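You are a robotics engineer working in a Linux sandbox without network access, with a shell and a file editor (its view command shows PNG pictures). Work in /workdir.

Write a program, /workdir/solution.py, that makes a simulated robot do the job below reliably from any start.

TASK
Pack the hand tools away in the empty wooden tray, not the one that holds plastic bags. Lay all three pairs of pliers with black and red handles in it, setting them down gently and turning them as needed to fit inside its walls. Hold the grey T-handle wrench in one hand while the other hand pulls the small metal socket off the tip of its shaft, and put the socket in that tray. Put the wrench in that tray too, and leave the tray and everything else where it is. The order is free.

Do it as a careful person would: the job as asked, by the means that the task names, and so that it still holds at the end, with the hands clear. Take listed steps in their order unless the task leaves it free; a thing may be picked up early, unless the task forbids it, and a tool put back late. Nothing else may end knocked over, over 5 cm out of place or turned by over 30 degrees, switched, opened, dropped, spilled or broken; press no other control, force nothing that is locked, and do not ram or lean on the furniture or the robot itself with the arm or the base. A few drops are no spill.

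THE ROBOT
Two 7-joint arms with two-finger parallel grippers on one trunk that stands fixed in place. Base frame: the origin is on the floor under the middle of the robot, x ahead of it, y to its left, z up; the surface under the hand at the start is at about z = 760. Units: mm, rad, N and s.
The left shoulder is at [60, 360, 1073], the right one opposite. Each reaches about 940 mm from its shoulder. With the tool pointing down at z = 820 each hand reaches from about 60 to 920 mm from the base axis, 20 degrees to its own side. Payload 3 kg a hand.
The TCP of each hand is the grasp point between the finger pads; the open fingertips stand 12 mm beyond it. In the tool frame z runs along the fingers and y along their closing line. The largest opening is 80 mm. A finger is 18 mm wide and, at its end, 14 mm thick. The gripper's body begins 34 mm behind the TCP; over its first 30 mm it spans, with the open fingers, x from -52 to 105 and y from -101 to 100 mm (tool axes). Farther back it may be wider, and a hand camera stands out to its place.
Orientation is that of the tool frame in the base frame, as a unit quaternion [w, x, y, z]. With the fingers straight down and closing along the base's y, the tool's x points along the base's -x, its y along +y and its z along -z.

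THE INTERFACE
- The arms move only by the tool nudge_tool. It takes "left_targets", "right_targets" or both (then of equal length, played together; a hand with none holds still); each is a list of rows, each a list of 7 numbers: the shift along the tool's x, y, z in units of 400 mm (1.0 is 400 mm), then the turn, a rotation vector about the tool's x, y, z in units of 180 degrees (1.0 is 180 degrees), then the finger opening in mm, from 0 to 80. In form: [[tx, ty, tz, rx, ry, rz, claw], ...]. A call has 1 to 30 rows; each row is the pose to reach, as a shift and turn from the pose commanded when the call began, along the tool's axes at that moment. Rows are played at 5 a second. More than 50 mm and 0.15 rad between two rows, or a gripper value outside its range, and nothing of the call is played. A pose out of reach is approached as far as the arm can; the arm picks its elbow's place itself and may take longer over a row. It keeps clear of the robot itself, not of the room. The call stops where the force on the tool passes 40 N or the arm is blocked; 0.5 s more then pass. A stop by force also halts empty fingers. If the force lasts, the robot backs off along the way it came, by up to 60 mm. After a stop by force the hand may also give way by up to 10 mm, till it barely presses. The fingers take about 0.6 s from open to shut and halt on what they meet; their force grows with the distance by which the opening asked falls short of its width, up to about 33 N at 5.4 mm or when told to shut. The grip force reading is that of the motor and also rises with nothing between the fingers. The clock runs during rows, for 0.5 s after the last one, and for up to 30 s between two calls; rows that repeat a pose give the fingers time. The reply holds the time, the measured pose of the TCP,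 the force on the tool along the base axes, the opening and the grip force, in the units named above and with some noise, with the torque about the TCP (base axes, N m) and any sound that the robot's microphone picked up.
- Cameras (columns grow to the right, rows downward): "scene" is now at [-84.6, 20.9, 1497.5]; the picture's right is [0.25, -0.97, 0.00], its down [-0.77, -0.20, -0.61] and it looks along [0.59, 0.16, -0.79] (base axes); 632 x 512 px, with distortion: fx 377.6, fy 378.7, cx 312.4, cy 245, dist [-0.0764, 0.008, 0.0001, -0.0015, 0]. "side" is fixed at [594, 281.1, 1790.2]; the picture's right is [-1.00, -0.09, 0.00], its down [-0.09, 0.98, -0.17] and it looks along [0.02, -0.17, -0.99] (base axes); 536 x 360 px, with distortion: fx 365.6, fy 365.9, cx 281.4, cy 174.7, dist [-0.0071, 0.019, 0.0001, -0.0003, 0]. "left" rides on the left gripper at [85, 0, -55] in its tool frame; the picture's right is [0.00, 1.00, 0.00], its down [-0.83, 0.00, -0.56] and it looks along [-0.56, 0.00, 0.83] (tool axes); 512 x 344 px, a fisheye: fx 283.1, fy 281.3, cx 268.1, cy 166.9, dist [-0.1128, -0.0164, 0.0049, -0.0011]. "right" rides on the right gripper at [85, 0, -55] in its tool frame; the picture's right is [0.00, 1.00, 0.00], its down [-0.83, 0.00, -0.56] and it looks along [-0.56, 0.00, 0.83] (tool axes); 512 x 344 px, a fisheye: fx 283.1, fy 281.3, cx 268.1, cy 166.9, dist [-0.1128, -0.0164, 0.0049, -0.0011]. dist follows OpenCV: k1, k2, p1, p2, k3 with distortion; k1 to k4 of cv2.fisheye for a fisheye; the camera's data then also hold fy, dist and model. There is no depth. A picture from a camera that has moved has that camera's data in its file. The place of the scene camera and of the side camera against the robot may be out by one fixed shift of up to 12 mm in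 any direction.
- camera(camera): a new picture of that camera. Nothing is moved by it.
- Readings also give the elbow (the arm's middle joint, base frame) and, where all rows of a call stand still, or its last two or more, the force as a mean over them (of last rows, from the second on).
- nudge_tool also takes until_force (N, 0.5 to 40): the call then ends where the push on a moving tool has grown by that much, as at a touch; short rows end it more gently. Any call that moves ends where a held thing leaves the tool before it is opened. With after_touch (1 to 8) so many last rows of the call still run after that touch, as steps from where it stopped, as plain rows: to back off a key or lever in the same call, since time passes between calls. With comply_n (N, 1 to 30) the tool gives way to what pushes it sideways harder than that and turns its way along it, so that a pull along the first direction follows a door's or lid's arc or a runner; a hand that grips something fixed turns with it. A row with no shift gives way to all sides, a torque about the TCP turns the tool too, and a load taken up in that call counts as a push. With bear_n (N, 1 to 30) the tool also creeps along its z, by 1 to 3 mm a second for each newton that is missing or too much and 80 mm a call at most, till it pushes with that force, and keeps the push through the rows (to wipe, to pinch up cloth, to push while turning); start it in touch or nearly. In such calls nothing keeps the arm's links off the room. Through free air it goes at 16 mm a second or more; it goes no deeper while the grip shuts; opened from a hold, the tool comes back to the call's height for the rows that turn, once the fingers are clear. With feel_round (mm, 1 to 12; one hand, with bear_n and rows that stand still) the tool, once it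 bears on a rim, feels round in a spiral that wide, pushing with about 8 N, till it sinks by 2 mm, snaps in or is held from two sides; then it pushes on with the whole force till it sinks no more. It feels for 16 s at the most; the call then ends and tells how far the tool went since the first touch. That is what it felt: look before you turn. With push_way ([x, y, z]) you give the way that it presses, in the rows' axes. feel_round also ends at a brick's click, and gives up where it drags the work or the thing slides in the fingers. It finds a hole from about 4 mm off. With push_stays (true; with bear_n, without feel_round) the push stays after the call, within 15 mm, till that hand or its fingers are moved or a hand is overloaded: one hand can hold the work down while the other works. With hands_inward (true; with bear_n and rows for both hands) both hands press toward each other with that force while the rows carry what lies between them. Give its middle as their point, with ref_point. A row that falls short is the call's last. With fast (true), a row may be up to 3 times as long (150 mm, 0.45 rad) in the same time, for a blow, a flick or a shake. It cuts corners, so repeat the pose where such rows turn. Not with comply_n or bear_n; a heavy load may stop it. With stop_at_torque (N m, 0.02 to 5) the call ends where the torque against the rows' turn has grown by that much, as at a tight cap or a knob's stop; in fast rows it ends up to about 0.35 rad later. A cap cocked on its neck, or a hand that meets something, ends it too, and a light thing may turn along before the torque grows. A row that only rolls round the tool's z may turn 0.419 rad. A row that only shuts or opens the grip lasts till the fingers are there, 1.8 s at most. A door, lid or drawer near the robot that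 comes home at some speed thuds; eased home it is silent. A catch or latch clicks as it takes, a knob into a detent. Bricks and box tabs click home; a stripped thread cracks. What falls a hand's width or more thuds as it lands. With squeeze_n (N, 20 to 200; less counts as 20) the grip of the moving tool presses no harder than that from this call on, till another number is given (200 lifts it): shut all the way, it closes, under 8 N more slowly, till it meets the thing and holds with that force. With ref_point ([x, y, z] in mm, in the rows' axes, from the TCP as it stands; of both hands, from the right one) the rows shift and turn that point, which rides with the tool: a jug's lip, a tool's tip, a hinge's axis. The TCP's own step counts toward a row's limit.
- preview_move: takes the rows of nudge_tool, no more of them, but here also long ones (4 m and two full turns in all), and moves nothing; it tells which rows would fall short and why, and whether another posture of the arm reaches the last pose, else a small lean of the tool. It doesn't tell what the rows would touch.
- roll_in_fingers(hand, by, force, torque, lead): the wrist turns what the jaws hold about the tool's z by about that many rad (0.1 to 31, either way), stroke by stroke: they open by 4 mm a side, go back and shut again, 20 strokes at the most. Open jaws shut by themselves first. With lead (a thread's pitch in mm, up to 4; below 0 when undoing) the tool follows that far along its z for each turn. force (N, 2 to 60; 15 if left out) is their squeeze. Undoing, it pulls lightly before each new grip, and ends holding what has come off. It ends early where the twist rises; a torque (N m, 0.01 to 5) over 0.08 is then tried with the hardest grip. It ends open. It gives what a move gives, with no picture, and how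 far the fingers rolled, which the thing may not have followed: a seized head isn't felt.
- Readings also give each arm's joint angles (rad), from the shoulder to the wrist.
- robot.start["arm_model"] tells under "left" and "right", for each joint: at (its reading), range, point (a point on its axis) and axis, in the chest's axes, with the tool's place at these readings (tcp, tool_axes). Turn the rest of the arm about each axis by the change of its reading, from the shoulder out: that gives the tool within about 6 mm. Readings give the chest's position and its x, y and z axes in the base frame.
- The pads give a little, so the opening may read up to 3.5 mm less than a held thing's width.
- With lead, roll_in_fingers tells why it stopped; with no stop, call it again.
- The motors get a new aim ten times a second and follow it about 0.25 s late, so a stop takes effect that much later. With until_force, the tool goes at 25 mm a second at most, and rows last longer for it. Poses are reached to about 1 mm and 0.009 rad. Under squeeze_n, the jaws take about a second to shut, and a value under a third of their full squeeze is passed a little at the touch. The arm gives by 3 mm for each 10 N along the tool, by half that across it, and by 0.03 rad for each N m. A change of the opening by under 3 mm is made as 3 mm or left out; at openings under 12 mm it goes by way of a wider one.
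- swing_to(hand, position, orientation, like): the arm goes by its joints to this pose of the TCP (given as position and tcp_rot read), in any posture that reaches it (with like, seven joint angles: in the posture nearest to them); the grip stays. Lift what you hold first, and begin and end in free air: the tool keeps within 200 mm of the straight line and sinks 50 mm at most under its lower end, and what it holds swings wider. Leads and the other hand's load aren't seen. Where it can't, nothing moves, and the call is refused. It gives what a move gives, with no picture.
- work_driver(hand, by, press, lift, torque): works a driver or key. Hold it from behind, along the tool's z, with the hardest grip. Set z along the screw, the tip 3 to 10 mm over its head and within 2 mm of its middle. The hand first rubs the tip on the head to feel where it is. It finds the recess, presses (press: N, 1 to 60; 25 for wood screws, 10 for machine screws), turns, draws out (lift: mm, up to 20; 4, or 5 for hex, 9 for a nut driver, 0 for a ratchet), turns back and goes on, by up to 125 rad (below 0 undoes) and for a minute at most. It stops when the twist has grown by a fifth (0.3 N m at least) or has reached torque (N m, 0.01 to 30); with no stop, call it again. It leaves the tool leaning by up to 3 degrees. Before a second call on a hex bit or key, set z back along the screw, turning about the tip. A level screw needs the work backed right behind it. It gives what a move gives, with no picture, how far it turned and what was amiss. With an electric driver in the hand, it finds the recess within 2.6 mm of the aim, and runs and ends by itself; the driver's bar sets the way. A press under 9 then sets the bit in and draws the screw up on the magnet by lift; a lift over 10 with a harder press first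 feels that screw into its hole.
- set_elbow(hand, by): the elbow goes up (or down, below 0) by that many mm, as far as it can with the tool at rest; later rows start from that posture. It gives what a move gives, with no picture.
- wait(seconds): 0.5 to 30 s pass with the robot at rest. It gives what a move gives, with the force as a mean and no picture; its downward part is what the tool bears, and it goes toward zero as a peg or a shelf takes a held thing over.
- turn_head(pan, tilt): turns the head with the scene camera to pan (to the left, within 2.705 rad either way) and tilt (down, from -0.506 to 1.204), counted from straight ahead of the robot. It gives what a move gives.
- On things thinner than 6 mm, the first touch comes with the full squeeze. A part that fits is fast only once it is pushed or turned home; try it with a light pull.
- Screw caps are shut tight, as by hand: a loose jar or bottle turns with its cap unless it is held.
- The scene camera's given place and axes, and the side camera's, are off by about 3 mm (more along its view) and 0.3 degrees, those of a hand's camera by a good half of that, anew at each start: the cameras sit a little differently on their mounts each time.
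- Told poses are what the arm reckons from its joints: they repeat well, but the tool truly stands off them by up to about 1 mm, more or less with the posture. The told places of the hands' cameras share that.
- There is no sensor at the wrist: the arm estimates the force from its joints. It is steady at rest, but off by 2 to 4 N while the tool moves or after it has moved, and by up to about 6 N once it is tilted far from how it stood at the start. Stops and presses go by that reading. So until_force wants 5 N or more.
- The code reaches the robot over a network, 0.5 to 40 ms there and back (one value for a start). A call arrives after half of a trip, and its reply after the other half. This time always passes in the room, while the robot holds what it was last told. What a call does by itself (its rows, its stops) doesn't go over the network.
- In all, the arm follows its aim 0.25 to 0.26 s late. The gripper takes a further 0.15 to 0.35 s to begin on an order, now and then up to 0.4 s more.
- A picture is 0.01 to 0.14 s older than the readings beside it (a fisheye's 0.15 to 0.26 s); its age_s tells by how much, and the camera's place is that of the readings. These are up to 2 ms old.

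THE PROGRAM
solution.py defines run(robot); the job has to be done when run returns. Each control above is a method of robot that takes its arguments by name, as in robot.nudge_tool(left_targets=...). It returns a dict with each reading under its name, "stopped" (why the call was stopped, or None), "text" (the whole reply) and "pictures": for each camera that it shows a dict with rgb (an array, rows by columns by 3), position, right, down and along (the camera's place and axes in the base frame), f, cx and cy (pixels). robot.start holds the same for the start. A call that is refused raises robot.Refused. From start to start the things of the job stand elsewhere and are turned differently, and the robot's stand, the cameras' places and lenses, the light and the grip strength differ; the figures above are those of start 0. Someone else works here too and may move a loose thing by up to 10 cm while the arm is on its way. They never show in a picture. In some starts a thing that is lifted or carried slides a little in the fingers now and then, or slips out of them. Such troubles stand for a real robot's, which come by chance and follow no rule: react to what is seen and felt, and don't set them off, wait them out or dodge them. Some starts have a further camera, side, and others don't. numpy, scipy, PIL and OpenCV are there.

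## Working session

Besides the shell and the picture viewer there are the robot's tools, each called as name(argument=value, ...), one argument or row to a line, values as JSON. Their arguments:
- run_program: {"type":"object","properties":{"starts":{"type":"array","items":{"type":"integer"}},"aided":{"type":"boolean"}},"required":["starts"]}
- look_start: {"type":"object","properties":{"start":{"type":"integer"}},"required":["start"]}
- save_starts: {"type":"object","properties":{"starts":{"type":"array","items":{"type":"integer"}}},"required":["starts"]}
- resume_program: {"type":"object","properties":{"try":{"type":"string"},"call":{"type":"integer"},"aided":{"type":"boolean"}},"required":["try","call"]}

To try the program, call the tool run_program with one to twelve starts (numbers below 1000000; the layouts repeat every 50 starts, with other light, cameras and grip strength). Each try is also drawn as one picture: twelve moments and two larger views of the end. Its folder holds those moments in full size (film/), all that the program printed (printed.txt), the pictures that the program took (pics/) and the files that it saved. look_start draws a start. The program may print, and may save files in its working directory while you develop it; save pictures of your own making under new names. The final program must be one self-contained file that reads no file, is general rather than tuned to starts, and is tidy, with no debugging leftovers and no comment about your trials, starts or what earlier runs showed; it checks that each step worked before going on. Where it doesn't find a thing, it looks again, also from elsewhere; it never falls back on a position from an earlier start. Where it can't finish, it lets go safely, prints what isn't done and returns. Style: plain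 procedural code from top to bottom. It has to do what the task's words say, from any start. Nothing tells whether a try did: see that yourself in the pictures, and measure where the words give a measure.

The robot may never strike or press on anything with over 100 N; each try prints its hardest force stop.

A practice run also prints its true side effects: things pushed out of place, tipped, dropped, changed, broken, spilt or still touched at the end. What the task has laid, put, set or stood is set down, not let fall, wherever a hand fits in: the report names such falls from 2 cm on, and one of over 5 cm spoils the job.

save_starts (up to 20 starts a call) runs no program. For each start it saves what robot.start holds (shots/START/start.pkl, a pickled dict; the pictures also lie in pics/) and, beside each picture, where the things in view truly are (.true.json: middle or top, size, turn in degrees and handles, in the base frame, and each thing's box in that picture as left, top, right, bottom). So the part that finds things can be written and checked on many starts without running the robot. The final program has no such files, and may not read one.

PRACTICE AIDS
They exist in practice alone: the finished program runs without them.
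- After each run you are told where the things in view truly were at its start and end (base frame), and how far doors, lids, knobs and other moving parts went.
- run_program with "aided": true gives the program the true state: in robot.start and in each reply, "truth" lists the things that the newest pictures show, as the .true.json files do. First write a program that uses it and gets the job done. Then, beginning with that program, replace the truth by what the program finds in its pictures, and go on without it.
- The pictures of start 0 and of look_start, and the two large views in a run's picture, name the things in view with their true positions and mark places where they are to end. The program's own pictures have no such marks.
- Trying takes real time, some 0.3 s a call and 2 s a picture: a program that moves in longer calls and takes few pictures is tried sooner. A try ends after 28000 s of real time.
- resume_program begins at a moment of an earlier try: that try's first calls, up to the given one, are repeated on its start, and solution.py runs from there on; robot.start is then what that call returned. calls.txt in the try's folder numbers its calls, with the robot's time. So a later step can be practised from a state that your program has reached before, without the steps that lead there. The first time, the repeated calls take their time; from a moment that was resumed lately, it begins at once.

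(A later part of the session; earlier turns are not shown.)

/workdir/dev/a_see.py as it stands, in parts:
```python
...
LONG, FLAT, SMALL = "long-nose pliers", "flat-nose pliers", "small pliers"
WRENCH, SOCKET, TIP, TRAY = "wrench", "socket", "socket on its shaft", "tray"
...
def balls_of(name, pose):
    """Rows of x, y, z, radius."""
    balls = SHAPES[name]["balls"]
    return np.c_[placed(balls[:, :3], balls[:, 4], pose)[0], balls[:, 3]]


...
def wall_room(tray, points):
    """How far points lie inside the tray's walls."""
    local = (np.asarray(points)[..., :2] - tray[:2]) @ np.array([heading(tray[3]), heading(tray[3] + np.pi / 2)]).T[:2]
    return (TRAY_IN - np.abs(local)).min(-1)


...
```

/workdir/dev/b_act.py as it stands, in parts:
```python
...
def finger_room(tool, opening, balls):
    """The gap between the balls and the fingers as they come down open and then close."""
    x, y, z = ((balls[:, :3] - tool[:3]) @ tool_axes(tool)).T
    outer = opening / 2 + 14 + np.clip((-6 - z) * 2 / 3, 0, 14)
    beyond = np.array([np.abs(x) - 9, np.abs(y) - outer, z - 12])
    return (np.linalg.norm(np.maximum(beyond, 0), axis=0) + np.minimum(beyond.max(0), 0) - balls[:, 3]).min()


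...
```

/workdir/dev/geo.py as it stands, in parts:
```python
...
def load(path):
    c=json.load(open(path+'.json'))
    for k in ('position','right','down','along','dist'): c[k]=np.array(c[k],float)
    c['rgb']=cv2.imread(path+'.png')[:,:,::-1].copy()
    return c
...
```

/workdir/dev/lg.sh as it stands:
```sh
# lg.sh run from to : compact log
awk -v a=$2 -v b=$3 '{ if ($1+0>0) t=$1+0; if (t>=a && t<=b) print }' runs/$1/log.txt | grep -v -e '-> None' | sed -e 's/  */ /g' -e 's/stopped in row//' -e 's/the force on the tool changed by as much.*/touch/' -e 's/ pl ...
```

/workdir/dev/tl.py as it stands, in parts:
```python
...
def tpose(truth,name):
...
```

```bash
cd /workdir; sh dev/lg.sh 014_start14 0 700 | grep -e '>' | grep -v -e ' fit ' -e 'tray_still' | cut -c1-130 | head -120; ls runs/014_start14/film; cat runs/014_start14/calls.txt | sed -n 1,5p
```

```text
 0.0 > survey (long-nose flat-nose small wrench) 660
 13.7 survey -> {'flat-nose', 'wrench', 'long-nose', 'small'}
 19.2 > pack long-nose
 25.6 > grasp left long-nose [708 -81 782.4|355 0 0 1] (2 0 0 7.50)
 36.2 feel_down left [711 -81 789.9|355 0 -0] -> -0.30
 37.6 grasp -> True
 39.5 > lay_in_tray 
 39.5 plan_tray long-nose -> [638 288 0.0|299 0 -0] cpu 2.4
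 44.9 > DROP left long-nose [639 289 857.5|-61 -0 0]
 48.4 > lay_on_table left
 52.3 > grasp left long-nose [629 271 771.4|292 0 0 0] (2 0 0 7.50)
 63.2 feel_down left [629 268 778.9|292 0 -0] -> 0.40
 64.3 grasp -> True
 66.4 > lay_in_tray 
 66.4 plan_tray long-nose -> [634 292 0.0|299 0 -0] cpu 2.3
 77.3 feel_down left [634 292 775.9|299 0 -0] -> 3.00
 84.4 > pack flat-nose
 89.3 > grasp left flat-nose [724 -72 767.4|-0 0 0 0] (2 0 0 7.50)
 99.8 feel_down left [727 -73 774.9|-0 0 -0] -> 0.30
 101.1 grasp -> True
 103.2 > lay_in_tray 
 103.2 plan_tray flat-nose -> [682 232 0.0|269 0 -0] cpu 1.9
 115.8 feel_down left [682 232 775.9|269 0 -0] -> 3.30
 123.5 > pack small
 128.9 > grasp left small [678 -117 767.4|11 0 0 0] (2 0 0 7.50)
 139.5 feel_down left [682 -116 774.9|11 0 -0] -> -0.10
 141.0 grasp -> True
 143.1 > lay_in_tray 
 143.1 plan_tray small -> [658 176 0.0|314 0 -0] cpu 1.4
 154.0 feel_down left [658 176 775.9|314 0 -0] -> 2.80
 160.6 > pull_socket 
 169.4 > grasp right wrench [660 -9 772.9|10 -2 -1 0] (-1 0 3.14 1.50)
 183.0 feel_down right [657 -6 774.4|191 0 0] -> 2.91
 184.5 grasp -> True
 190.1 > draw_socket 
 204.4 > lay_on_table right
 214.0 feel_down right [639 -80 772.2|164 0 0] -> 5.00
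 223.5 > grasp right wrench [641 -81 772.6|-17 -3 -1 0] (-1 0 3.14 1.50)
 236.2 feel_down right [639 -77 774.1|165 0 0] -> 0.62
 237.5 grasp -> True
 243.0 > DROP right wrench [530 70 858.0|88 -0 -0]
 246.6 > lay_on_table right
 250.1 > grasp right wrench [530 68 772.9|269 -2 -0 0] (-1 0 3.14 1.50)
 260.3 feel_down right [531 70 774.4|449 0 0] -> 3.02
 261.6 grasp -> True
 265.2 > draw_socket 
 271.9 > grasp left socket on its shaft [523 294 834.6|-84 -13 -0 0] (-4 0 0 3)
 279.7 feel_down left [521 295 836.7|-82 0 -0] -> -0.14
 282.6 grasp -> False
 292.2 > lay_on_table right
 302.1 feel_down right [641 -80 772.2|165 0 0] -> 5.30
 311.6 > grasp right wrench [643 -80 772.9|345 -2 -1 0] (-1 0 3.14 1.50)
 324.3 feel_down right [641 -77 774.3|526 0 0] -> 0.16
 325.4 grasp -> True
 331.0 > draw_socket 
 335.9 > grasp left socket on its shaft [681 38 848.3|-99 -0 -1 0] (-4 0 0 3)
 344.2 feel_down left [681 39 851.3|-98 0 -0] -> 0.10
 345.6 grasp -> True
 350.8 > lay_on_table right
 360.8 feel_down right [660 -110 772.2|150 -0 0] -> 1.70
 370.7 > lay_in_tray 
 370.7 plan_tray socket -> [718 200 0.0|194 0 -0] cpu 0.9
 374.3 > DROP left socket [707 174 857.8|-166 0 -0]
 377.9 > lay_on_table left
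 377.9 > pack socket
 384.4 > grasp left socket [705 172 772.3|197 0 0 0] (-4 0 0 6.50)
 398.5 feel_down left [711 176 778.8|199 0 -0] -> 0.70
 399.8 grasp -> True
 402.0 > lay_in_tray 
 402.0 plan_tray socket -> [710 200 0.0|359 0 -0] cpu 0.9
 416.2 feel_down left [710 200 775.8|359 0 -0] -> 3.90
 422.6 > pack wrench
 427.7 > grasp left wrench [660 -113 772.3|-29 -3 0 0] (-1 0 0 1.50)
 437.5 feel_down left [658 -111 773.8|-30 0 -0] -> -0.38
 438.8 grasp -> True
 441.1 > lay_in_tray 
 441.1 plan_tray wrench -> [694 156 0.0|299 0 -0] cpu 0.4
 443.3 > DROP left wrench [670 -21 856.9|-61 -0 -0]
 446.9 > lay_on_table left
 450.0 > grasp left wrench [666 -20 774.7|303 -4 0 0] (-1 0 0 1.50)
 460.3 feel_down left [665 -19 776.1|302 0 -0] -> -0.03
 461.6 grasp -> True
 463.8 > lay_in_tray 
 463.8 plan_tray wrench -> [694 160 0.0|299 0 -0] cpu 0.4
 473.4 feel_down left [694 160 776.2|299 0 -0] -> 4.00
 480.3 > not_in_tray 
 489.6 not_in_tray -> ()
00_0s.png
01_24s.png
02_51s.png
03_77s.png
04_103s.png
05_129s.png
06_164s.png
07_207s.png
08_260s.png
09_322s.png
10_406s.png
11_493s.png
1 1.9 s nudge_tool
2 3.5 s nudge_tool
3 3.5 s camera
4 5.2 s nudge_tool
5 5.2 s camera
```

```bash
cd /workdir; awk '$2>=44 && $2<=86' runs/014_start14/calls.txt | tr '\n' ';'; cp solution.py dev/sol_014.py; printf 'def run(robot):\n    robot.wait(seconds=1)\n' > solution.py
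```

```text
28 44.9 s nudge_tool;29 46.2 s nudge_tool;30 47.7 s nudge_tool;31 48.4 s nudge_tool;32 51.0 s nudge_tool;33 51.0 s camera;34 52.3 s nudge_tool;35 52.3 s camera;36 55.4 s nudge_tool;37 56.5 s nudge_tool;38 56.6 s camera;39 57.5 s nudge_tool;40 61.0 s nudge_tool;41 63.2 s nudge_tool;42 64.3 s nudge_tool;43 66.4 s nudge_tool;44 66.5 s camera;45 70.0 s nudge_tool;46 70.0 s camera;47 74.9 s nudge_tool;48 77.3 s nudge_tool;49 78.4 s nudge_tool;50 80.5 s nudge_tool;51 83.0 s nudge_tool;52 83.1 s camera;53 84.4 s nudge_tool;54 84.4 s camera;
```

View /workdir/runs/014_start14/film.png

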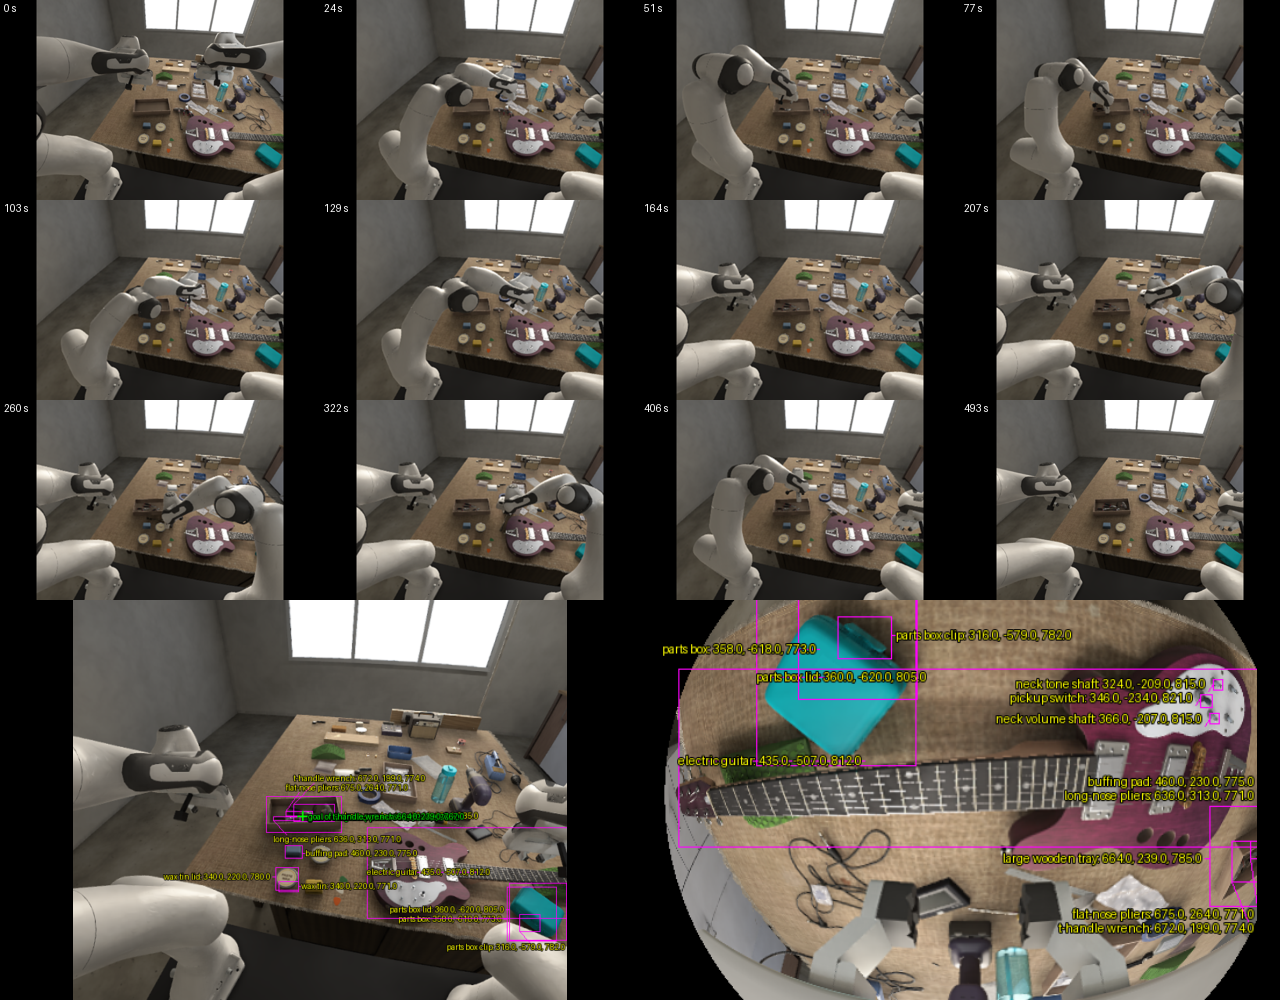

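resume_program(
  try="014_start14",
  call=54,
)

```text
start 14: the program ran to its end; ended at 86 s after 1 calls; force stops 0; side effects: pliers long was dropped, not set down; long-nose pliers was let fall 5 cm into its place; picture: runs/015_start14/film.png
truly, at the start (base frame, mm): long-nose pliers middle [694.0, -90.0, 782.0], turned -5.0 degrees; large wooden tray top [664.0, 239.0, 764.0], turned -166.0 degrees; flat-nose pliers middle [695.0, -79.0, 767.0], turned 0.0 degrees; small end pliers middle [657.0, -124.0, 767.0], turned 11.0 degrees; t-handle wrench middle [611.0, -17.0, 772.0], turned -80.0 degrees; large wooden tray middle [664.0, 239.0, 785.0], turned -166.0 degrees; buffing pad middle [460.0, 230.0, 775.0], turned -80.0 degrees; wax tin lid middle [340.0, 220.0, 780.0], turned -90.0 degrees; fretboard balm tin lid middle [460.0, 120.0, 780.0], turned -90.0 degrees; wax tin middle [340.0, 220.0, 771.0], turned -90.0 degrees; neck volume shaft middle [366.0, -207.0, 815.0], turned to 0.0 degrees (shut 0.0, open 300.0); bridge volume shaft middle [363.0, -168.0, 813.0], turned to 0.0 degrees (shut 0.0, open 300.0); fretboard balm tin middle [460.0, 120.0, 771.0], turned -90.0 degrees; small end pliers handle middle [648.0, -112.0, 767.0], turned to 0.0 degrees (shut 0.0, open 32.0); electric guitar middle [435.0, -507.0, 812.0], turned -118.0 degrees; pickup switch middle [346.0, -234.0, 821.0], turned to -0.0 degrees (shut -20.0, open 20.0)
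truly, at the end (base frame, mm): long-nose pliers middle [636.0, 313.0, 771.0], turned -61.0 degrees; large wooden tray top [664.0, 239.0, 764.0], turned -166.0 degrees; flat-nose pliers middle [695.0, -79.0, 767.0], turned 0.0 degrees; small end pliers middle [657.0, -124.0, 767.0], turned 11.0 degrees; t-handle wrench middle [611.0, -17.0, 772.0], turned -80.0 degrees; large wooden tray middle [664.0, 239.0, 785.0], turned -166.0 degrees; long-nose pliers handle middle [604.0, 317.0, 772.0], turned to 0.0 degrees (shut 0.0, open 32.0); buffing pad middle [460.0, 230.0, 775.0], turned -80.0 degrees; parts box lid middle [360.0, -620.0, 805.0], turned to -0.0 degrees (shut 0.0, open 170.0); parts box clip middle [316.0, -579.0, 782.0], turned to -0.0 degrees (shut 0.0, open 80.0); parts box middle [358.0, -618.0, 773.0], turned -133.0 degrees; fretboard balm tin lid middle [460.0, 120.0, 780.0], turned -90.0 degrees; electric guitar middle [435.0, -507.0, 812.0], turned -118.0 degrees; fretboard balm tin middle [460.0, 120.0, 771.0], turned -90.0 degrees; wax tin lid middle [340.0, 220.0, 780.0], turned -90.0 degrees; pickup switch middle [346.0, -234.0, 821.0], turned to -0.0 degrees (shut -20.0, open 20.0)
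truly, parts that move: neck volume shaft turns from 0 (shut) to 300 (open) degrees: 0 at the start, 0 to 0 on the way, 0 at the end; bridge volume shaft turns from 0 (shut) to 300 (open) degrees: 0 at the start, 0 to 0 on the way, 0 at the end; small end pliers handle turns from 0 (shut) to 32 (open) degrees: 0 at the start, 0 to 0 on the way, 0 at the end; pickup switch turns from -20 (shut) to 20 (open) degrees: -0 at the start, -0 to -0 on the way, -0 at the end; long-nose pliers handle turns from 0 (shut) to 32 (open) degrees: -0 at the start, -0 to -0 on the way, 0 at the end; flat-nose pliers handle turns from 0 (shut) to 32 (open) degrees: 0 at the start, 0 to 0 on the way, 0 at the end; bridge tone shaft turns from 0 (shut) to 300 (open) degrees: 0 at the start, 0 to 0 on the way, 0 at the end; parts box lid turns from 0 (shut) to 170 (open) degrees: -0 at the start, -0 to -0 on the way, -0 at the end
```

```bash
cd /workdir; sh dev/lg.sh 014_start21 0 260 | grep -v -e 'find' -e ' err ' -e tray_still | cut -c1-150 | head -110
```

```text
 0.0 > survey (long-nose flat-nose small wrench) 660
 14.2 tray [0, 1, 2, 3] ('[695 225 810.0|68 0 0 0]', '0.65', '[0.6 1.4 0.0] y-180 p0 r0 o0')
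 14.2 survey -> {'wrench', 'flat-nose', 'long-nose', 'small'}
 20.0 tray [4, 5] ('[693 227 810.0|68 0 0 0]', '0.80', '[-0.5 2.7 0.0] y-180 p0 r0 o0')
 20.0 > pack long-nose
 32.0 > grasp right long-nose [710 -127 782.4|356 0 0 1] (2 0 0 7.50)
 43.5 feel_down right [713 -130 789.9|355 0 0] -> 0.20
 44.8 nudge right [713 -130 790.1|-4 -0 -0] F [-0.6, 1.5, 0.9] gap 15.6 41.3 
 44.8 grasp -> True
 46.7 > lay_on_table right
 46.7 plan_table right [600 -10 0.0|0 0 0] gap 24
 55.7 feel_down right [600 -9 771.9|-0 0 0] -> 4.90
 57.0 nudge right [599 -9 776.8|-0 0 0] F [0.3, 2.2, 1.1] gap 28.5 0.0 
 68.7 > grasp left long-nose [597 -7 767.4|1 0 0 1] (2 0 0 7.50)
 79.1 feel_down left [598 -6 774.9|1 0 -0] -> 2.50
 80.5 nudge left [598 -5 777.5|1 -0 0] F [1.7, -1.3, 0.3] gap 15.3 41.2 
 80.5 grasp -> True
 82.6 > lay_in_tray 
 82.6 plan_tray long-nose -> [742 304 0.0|323 0 -0] cpu 2.5
 87.3 nudge left [714 245 858.0|-30 -0 -0] F [0.8, -1.8, 0.1] gap 0.0 27.7  9 (left hand): the held thing left the tool; the commanded pose is now the
 87.3 > lay_on_table left
 90.2 > grasp left long-nose [699 152 771.4|297 0 0 1] (2 0 0 7.50)
 100.7 feel_down left [701 149 778.9|297 0 -0] -> 0.50
 102.0 nudge left [700 148 779.5|-63 0 0] F [1.7, -0.8, 1.8] gap 15.6 41.0 
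 102.0 grasp -> True
 104.2 > lay_in_tray 
 104.2 plan_tray long-nose -> [730 276 0.0|263 0 -0] cpu 2.4
 108.4 > DROP left long-nose [730 276 858.3|-96 0 0]
 111.8 nudge left [730 276 858.4|-97 0 0] F [1.3, -1.3, 1.0] gap 0.0 32.0 
 111.8 > lay_on_table left
 116.7 > grasp left long-nose [731 281 771.4|263 0 0 1] (2 0 0 7.50)
 128.6 feel_down left [731 276 778.9|263 0 -0] -> -0.30
 130.0 nudge left [732 275 778.7|-97 0 0] F [1.1, -0.4, 1.3] gap 15.6 41.2 
 130.0 grasp -> True
 132.1 > lay_in_tray 
 132.1 plan_tray long-nose -> [638 148 0.0|158 0 -0] cpu 2.4
 141.6 nudge left [638 148 813.0|158 -0 -0] F [1.7, -0.6, 1.8] gap 0.0 27.9  14 (left hand): the held thing left the tool; the commanded pose is now t
 145.5 nudge left [638 148 785.6|158 0 0] F [0.9, -0.5, 1.1] gap 0.0 28.0  5 (left hand): touch
 145.5 feel_down left [638 148 775.9|158 0 -0] -> 9.70
 145.5 > lay_on_table left
 155.7 > grasp left long-nose [636 171 771.4|195 0 0 1] (2 0 0 7.50)
 169.0 feel_down left [633 167 778.9|196 0 -0] -> -0.60
 170.4 nudge left [633 169 778.4|-164 -0 -0] F [2.0, -0.8, 0.9] gap 15.6 41.1 
 170.4 grasp -> True
 171.7 nudge left [634 168 821.9|-164 -0 -0] F [0.2, -0.1, -1.9] gap 0.0 30.8  4 (left hand): the held thing left the tool; the commanded pose is now 
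 179.7 > grasp left long-nose [637 172 771.4|196 0 0 0] (2 0 0 7.50)
 193.1 feel_down left [634 168 778.9|196 0 -0] -> -0.10
 194.7 nudge left [634 168 779.0|-164 -0 0] F [1.4, -0.3, 0.9] gap 15.6 40.7 
 194.7 grasp -> True
 195.8 nudge left [634 168 819.4|-164 0 0] F [1.1, -0.9, -0.9] gap 0.0 30.9  4 (left hand): the held thing left the tool; the commanded pose is now th
 203.8 > grasp left long-nose [636 171 771.4|196 0 0 1] (2 0 0 7.50)
 217.2 feel_down left [633 167 778.9|196 0 -0] -> -0.60
 218.5 nudge left [633 167 778.4|-164 0 0] F [1.9, -0.4, 0.4] gap 15.3 40.9 
 218.5 grasp -> True
 220.6 > lay_in_tray 
 220.6 plan_tray long-nose -> [746 308 0.0|338 0 -0] cpu 2.6
 226.6 nudge left [711 263 858.6|-67 -0 -0] F [-0.4, -1.5, -0.5] gap 0.0 28.4  15 (left hand): the held thing left the tool; the commanded pose is now
 226.6 > lay_on_table left
 230.5 > grasp left long-nose [700 259 771.4|276 0 0 0] (2 0 0 7.50)
 242.1 feel_down left [700 254 778.9|276 0 -0] -> -0.30
 243.2 nudge left [700 254 778.7|-85 -0 0] F [1.4, -0.8, 1.4] gap 15.6 40.5 
 243.2 grasp -> True
 244.5 nudge left [701 254 819.4|-85 -0 0] F [1.0, -0.9, -0.8] gap 0.0 30.4  4 (left hand): the held thing left the tool; the commanded pose is now th
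 244.5 > pack flat-nose
 256.0 > grasp right flat-nose [725 -119 767.4|-0 0 0 0] (2 0 0 7.50)
```

```bash
cd /workdir; grep -c "left the tool" runs/0*/log.txt | grep -v ':0'; grep -H -B6 "left the tool" runs/01[0-3]*/log.txt | grep -e "left the tool" -e "grasp ->" | cut -c1-150
```

```text
runs/008_start1/log.txt:1
runs/008_start16/log.txt:1
runs/010_start1/log.txt:1
runs/011_start11/log.txt:2
runs/013_start12/log.txt:2
runs/014_start17/log.txt:3
runs/014_start21/log.txt:7
runs/010_start1/log.txt-  74.1   grasp -> True
runs/010_start1/log.txt:  75.7     nudge left [677 -121 842.2|-0 0 -0] F [-1.0, -0.4, 0.5] gap 0.0 33.8 stopped in row 6 (left hand): the held thing l
runs/011_start11/log.txt- 157.4   grasp -> True
runs/011_start11/log.txt: 159.2     nudge left [669 51 852.3|0 -0 -0] F [0.3, -0.3, 0.0] gap 0.0 26.7 stopped in row 7 (left hand): the held thing lef
runs/011_start11/log.txt- 221.2   grasp -> True
runs/011_start11/log.txt: 223.2     nudge right [730 -112 858.2|11 0 0] F [-2.2, -0.5, -1.0] gap 0.0 25.8 stopped in row 8 (right hand): the held thin
runs/013_start12/log.txt-  39.1   grasp -> True
runs/013_start12/log.txt:  47.1     nudge left [790 325 856.7|-46 -0 -0] F [2.0, -0.2, -0.4] gap 0.0 28.4 stopped in row 13 (left hand): the held thin
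runs/013_start12/log.txt-  99.2   grasp -> True
runs/013_start12/log.txt: 100.6     nudge left [726 -71 823.2|0 0 -0] F [0.2, -0.8, -0.4] gap 0.0 27.9 stopped in row 5 (left hand): the held thing le
```

```bash
cd /workdir; sh dev/lg.sh 013_start12 38 90 | cut -c1-150; sh dev/lg.sh 014_start18 0 700 | grep -e DROP -e '> grasp' -e 'feel_down' | cut -c1-110; cat dev/summ.py
```

```text
 38.0 feel_down left [711 -80 789.9|355 0 -0] -> -0.00
 39.1 nudge left [710 -80 790.0|-5 0 0] F [-0.7, 0.8, -0.2] gap 15.8 36.1 
 39.1 grasp -> True
 41.0 fit long-n [9] 0.77 [709 -79 849.7|-5 0 0 2] -> [710 -78 849.7|-4 -2 0 3] err [1.6 1.0 0.7] y1 p-2 r0 o3
 41.0 > lay_in_tray 
 41.0 plan_tray long-nose -> [790 324 0.0|314 0 -0] cpu 2.9
 47.1 nudge left [790 325 856.7|-46 -0 -0] F [2.0, -0.2, -0.4] gap 0.0 28.4  13 (left hand): the held thing left the tool; the commanded pose is now t
 47.1 > lay_on_table left
 50.8 find [10, 11] missing [] 
 long-n 0.91 [784 310 771.4|323 0 0 1] err [0.9 -0.6 0.4] y-0 p0 r0 o1
 50.8 > grasp left long-nose [784 310 771.4|323 0 0 1] (2 0 0 7.50)
 54.2 fit long-n [12] 0.94 [784 310 771.4|323 0 0 1] -> [784 311 771.4|323 0 0 2] err [1.2 0.3 0.4] y-0 p0 r0 o2
 60.9 feel_down left [786 310 778.9|323 0 -0] -> -0.10
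 62.0 nudge left [786 310 778.8|-37 -0 0] F [-0.2, -0.5, 1.2] gap 15.8 36.2 
 62.0 grasp -> True
 64.1 fit long-n [13] 0.97 [784 312 850.8|-37 -0 -0 2] -> [785 312 850.8|-37 0 -0 2] err [0.8 -0.0 -0.2] y0 p0 r-0 o2
 64.1 > lay_in_tray 
 64.1 plan_tray long-nose -> [790 324 0.0|314 0 -0] cpu 2.9
 68.2 fit long-n [14] 0.98 [790 325 850.5|-46 0 0 2] -> [790 325 850.5|-46 -0 0 1] err [1.7 -0.6 0.5] y0 p-0 r0 o1
 68.2 tray_still_there (view) -> True
 75.3 feel_down left [790 324 775.9|314 0 -0] -> 2.70
 76.6 nudge left [790 324 777.2|-46 0 0] F [-1.1, 1.2, 1.1] gap 28.8 0.0 
 82.3 find [15, 16] missing [] 
 long-n 0.91 [789 326 771.4|314 0 0 1] err [0.1 -0.4 0.4] y0 p0 r0 o1
 82.3 > pack flat-nose
 87.2 find [17, 18] missing [] 
 flat-n 0.90 [722 -71 767.4|-0 0 0 1] err [-1.7 -0.3 0.4] y-0 p0 r0 o1 
 wrench 0.89 [658 -9 773.3|10 -1 0 0] err [-0.5 -0.4 -0.1] y0 p-1 r0 o0 
 small 0.79 [677 -116 767.4|11 0 0 0] err [-1.6 -1.0 0.4] y-0 p0 r0 o0
 87.2 > grasp left flat-nose [722 -71 767.4|-0 0 0 1] (2 0 0 7.50)
 26.5 > grasp left long-nose [659 -130 782.4|355 0 0 2] (2 0 0 7.50)
 37.3 feel_down left [661 -129 789.9|355 0 -0] -> 0.10
 46.7 > DROP left long-nose [600 111 857.9|-104 -0 -0]
 54.9 > grasp left long-nose [572 83 767.4|315 0 0 1] (2 0 0 7.50)
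 64.5 feel_down left [574 81 774.9|315 0 -0] -> 2.60
 80.3 feel_down left [726 164 775.9|241 0 -0] -> 5.60
 93.5 > grasp left flat-nose [674 -121 767.4|-0 0 0 1] (2 0 0 7.50)
 103.9 feel_down left [675 -120 774.9|-0 0 -0] -> 0.30
 119.0 feel_down left [670 196 775.9|346 0 -0] -> 3.10
 130.7 > grasp left small [629 -165 767.4|11 0 0 0] (2 0 0 7.50)
 141.5 feel_down left [631 -163 774.9|11 0 -0] -> -0.80
 160.5 feel_down left [610 272 775.9|181 0 -0] -> 2.30
 180.6 > grasp right wrench [611 -59 773.6|11 -1 -1 0] (-1 0 3.14 1.50)
 194.5 feel_down right [608 -58 775.1|191 0 0] -> 0.27
 205.8 > grasp left socket on its shaft [554 118 851.2|-77 -2 -0 0] (-4 0 0 3)
 213.6 feel_down left [553 121 854.1|-77 0 -0] -> 0.35
 217.8 > DROP left socket [546 152 852.6|-77 -0 0]
 224.8 > grasp left socket on its shaft [564 78 868.4|-77 15 -1 0] (-4 0 0 3)
 233.1 feel_down left [561 86 872.4|-76 0 -0] -> -0.32
 238.6 > grasp left socket on its shaft [565 72 852.7|-76 -0 -1 0] (17 0 0 3)
 245.4 feel_down left [569 55 855.8|-76 0 -0] -> 31.67
 260.1 feel_down right [590 -41 772.2|105 0 -0] -> 2.60
 273.0 > grasp left socket [544 147 768.3|278 0 0 0] (-4 0 0 6.50)
 282.7 > grasp left socket [545 147 768.3|95 0 0 0] (-4 0 3.14 6.50)
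 292.7 > grasp left socket [544 145 768.3|290 0 0 0] (-4 0 0 6.50)
 303.6 feel_down left [544 148 774.8|283 0 -0] -> 2.10
 316.4 feel_down left [682 164 775.8|271 0 -0] -> 5.40
 328.3 > grasp left wrench [591 -41 772.3|-76 -3 0 0] (-1 0 0 1.50)
 339.4 feel_down left [592 -41 773.8|-75 0 -0] -> -0.07
 354.9 feel_down left [570 268 776.2|166 0 -0] -> 2.00
# summ.py GLOB : one line a run (aided runs also show true end positions and true drop at release)
import sys,pickle,glob,re
exec(open('dev/a_see.py').read()); exec(open('dev/tl.py').read())
for d in sorted(glob.glob(sys.argv[1])):
    L=open(d+'/log.txt').read().split('\n'); P=pickle.load(open(d+'/pics.pkl','rb'))
    ctx=''; downs=[]
    for l in L:
        m=re.match(r' *[\d.]+ > (\w+)',l)
        if m: ctx=m[1]
        if 'feel_down' in l and ctx.startswith('lay'): downs.append(('T' if ctx=='lay_in_tray' else 't')+'%.0f'%(float(l.split('->')[1])-3))
    txt='\n'.join(L); out=[d[5:],'down',*downs,'| short',txt.count('SHORT'),'miss',txt.count('grasp -> False'),'trayF',txt.count('(view) -> False'),'surv',txt.count('> survey'),'slip',txt.count('left the tool'),'tb',txt.count('Traceback')]
    tr=sum([p[2] for p in P[-6:]],[]); t=tpose(tr,TRAY)
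    if t is not None:
        out.append('| room')
        for n in TOOLS:
            p=tpose(tr,n) if n!=SOCKET else tpose(sum([p[2] for p in P[-14:]],[]),n)
            if p is None: out.append('?'); continue
            b=balls_of(n,p); out.append('%.0f/%.0f'%((wall_room(t,b)-b[:,3]).min(),p[2]))
    m=re.findall(r'fit socket \[\d+, \d+\].*err (\[.*?\])',txt); out+=['tip',*m[:1]]
    print(*out)
```

```bash
cd /workdir; cp dev/sol_014.py solution.py; grep ' tray \[' runs/014_start17/log.txt; cat dev/show.py; cat > dev/t3.py <<'E'
exec(open('dev/a_see.py').read()); exec(open('dev/b_act.py').read()); exec(open('dev/tl.py').read())
import pickle
P=pickle.load(open('runs/014_start17/pics.pkl','rb'))
tr=sum([p[2] for p in P[17:23]],[]); t=tpose(tr,TRAY); f=tpose(tr,FLAT); print(t,P[19][5],f)
for tray in (t,P[19][5]):
  for z in (779,785,790,793,796):
    tool=np.array([816,316.5,z,np.radians(-50),0,0])
    print(z,finger_room(tool,33,balls_of(TRAY,tray)), wall_room(tray,tool[:3]), finger_room(tool,33,balls_of(FLAT,f)))
print(np.degrees(t[3]), (wall_room(t,balls_of(FLAT,f))-balls_of(FLAT,f)[:,3]).min())
E
python dev/t3.py; python dev/show.py 014_start17 2 17 19
```

```text
  13.4   tray [0, 1, 2, 3] ('[779 373 810.0|158 0 0 0]', '0.62', '[0.5 -0.6 0.0] y0 p0 r0 o0')
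  19.8   tray [4, 5] ('[779 373 810.0|158 0 0 0]', '0.79', '[0.5 -0.7 0.0] y0 p0 r0 o0')
 440.9   tray [74, 75] ('[780 373 810.0|158 0 0 0]', '0.81', '[1.0 -0.3 0.0] y0 p0 r0 o0')
import sys,pickle
exec(open('dev/a_see.py').read()); exec(open('dev/tl.py').read())
# show.py run idx... : pictures with the poses known just after them
P=pickle.load(open(f'runs/{sys.argv[1]}/pics.pkl','rb')); ims=[]
z=float(sys.argv[2])
for i in map(int,sys.argv[3:]):
    h,cam,tr,rd,known,tray,held=P[i]; v=mk(h,cam,rd)
    k=dict(P[min(i+1,len(P)-1)][4]); k.update({n:p for n,p in held.values()})
    if tray is not None: k[TRAY]=tray
    im=draw(cam['rgb'],v,k,z); cv2.putText(im,str(i),(im.shape[1]-40,20),0,.6,(255,255,255)); ims.append(im)
n=2 if z>1.3 else 3
while len(ims)%n: ims.append(ims[0]*0)
cv2.imwrite('dev/v.png',np.vstack([np.hstack(ims[i:i+n]) for i in range(0,len(ims),n)])[:,:,::-1])
[779.         374.         810.           2.75762022   0.
   0.           0.        ] [779.4842071  373.34150128 810.           2.76298264   0.
   0.           0.        ] [ 8.13000000e+02  3.17000000e+02  7.71000000e+02 -5.59378025e-01
  0.00000000e+00  0.00000000e+00  1.74532925e-03]
779 -5.955407628041007 36.04737231879849 -11.400000095367432
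785 -3.0229825962671555 36.04737231879849 -5.400000095367432
790 -1.0681330214580282 36.04737231879849 -0.40000009536743164
793 0.47811902267688655 36.04737231879849 2.5999999046325684
796 2.3083461429088876 36.04737231879849 5.599999904632568
779 -4.873068101093599 36.18135929874422 -11.400000095367432
785 -3.370162824344227 36.18135929874422 -5.400000095367432
790 -0.30121030991387476 36.18135929874422 -0.40000009536743164
793 0.8198534685570058 36.18135929874422 2.5999999046325684
796 2.423682342783642 36.18135929874422 5.599999904632568
158.0 21.806989940959923
```

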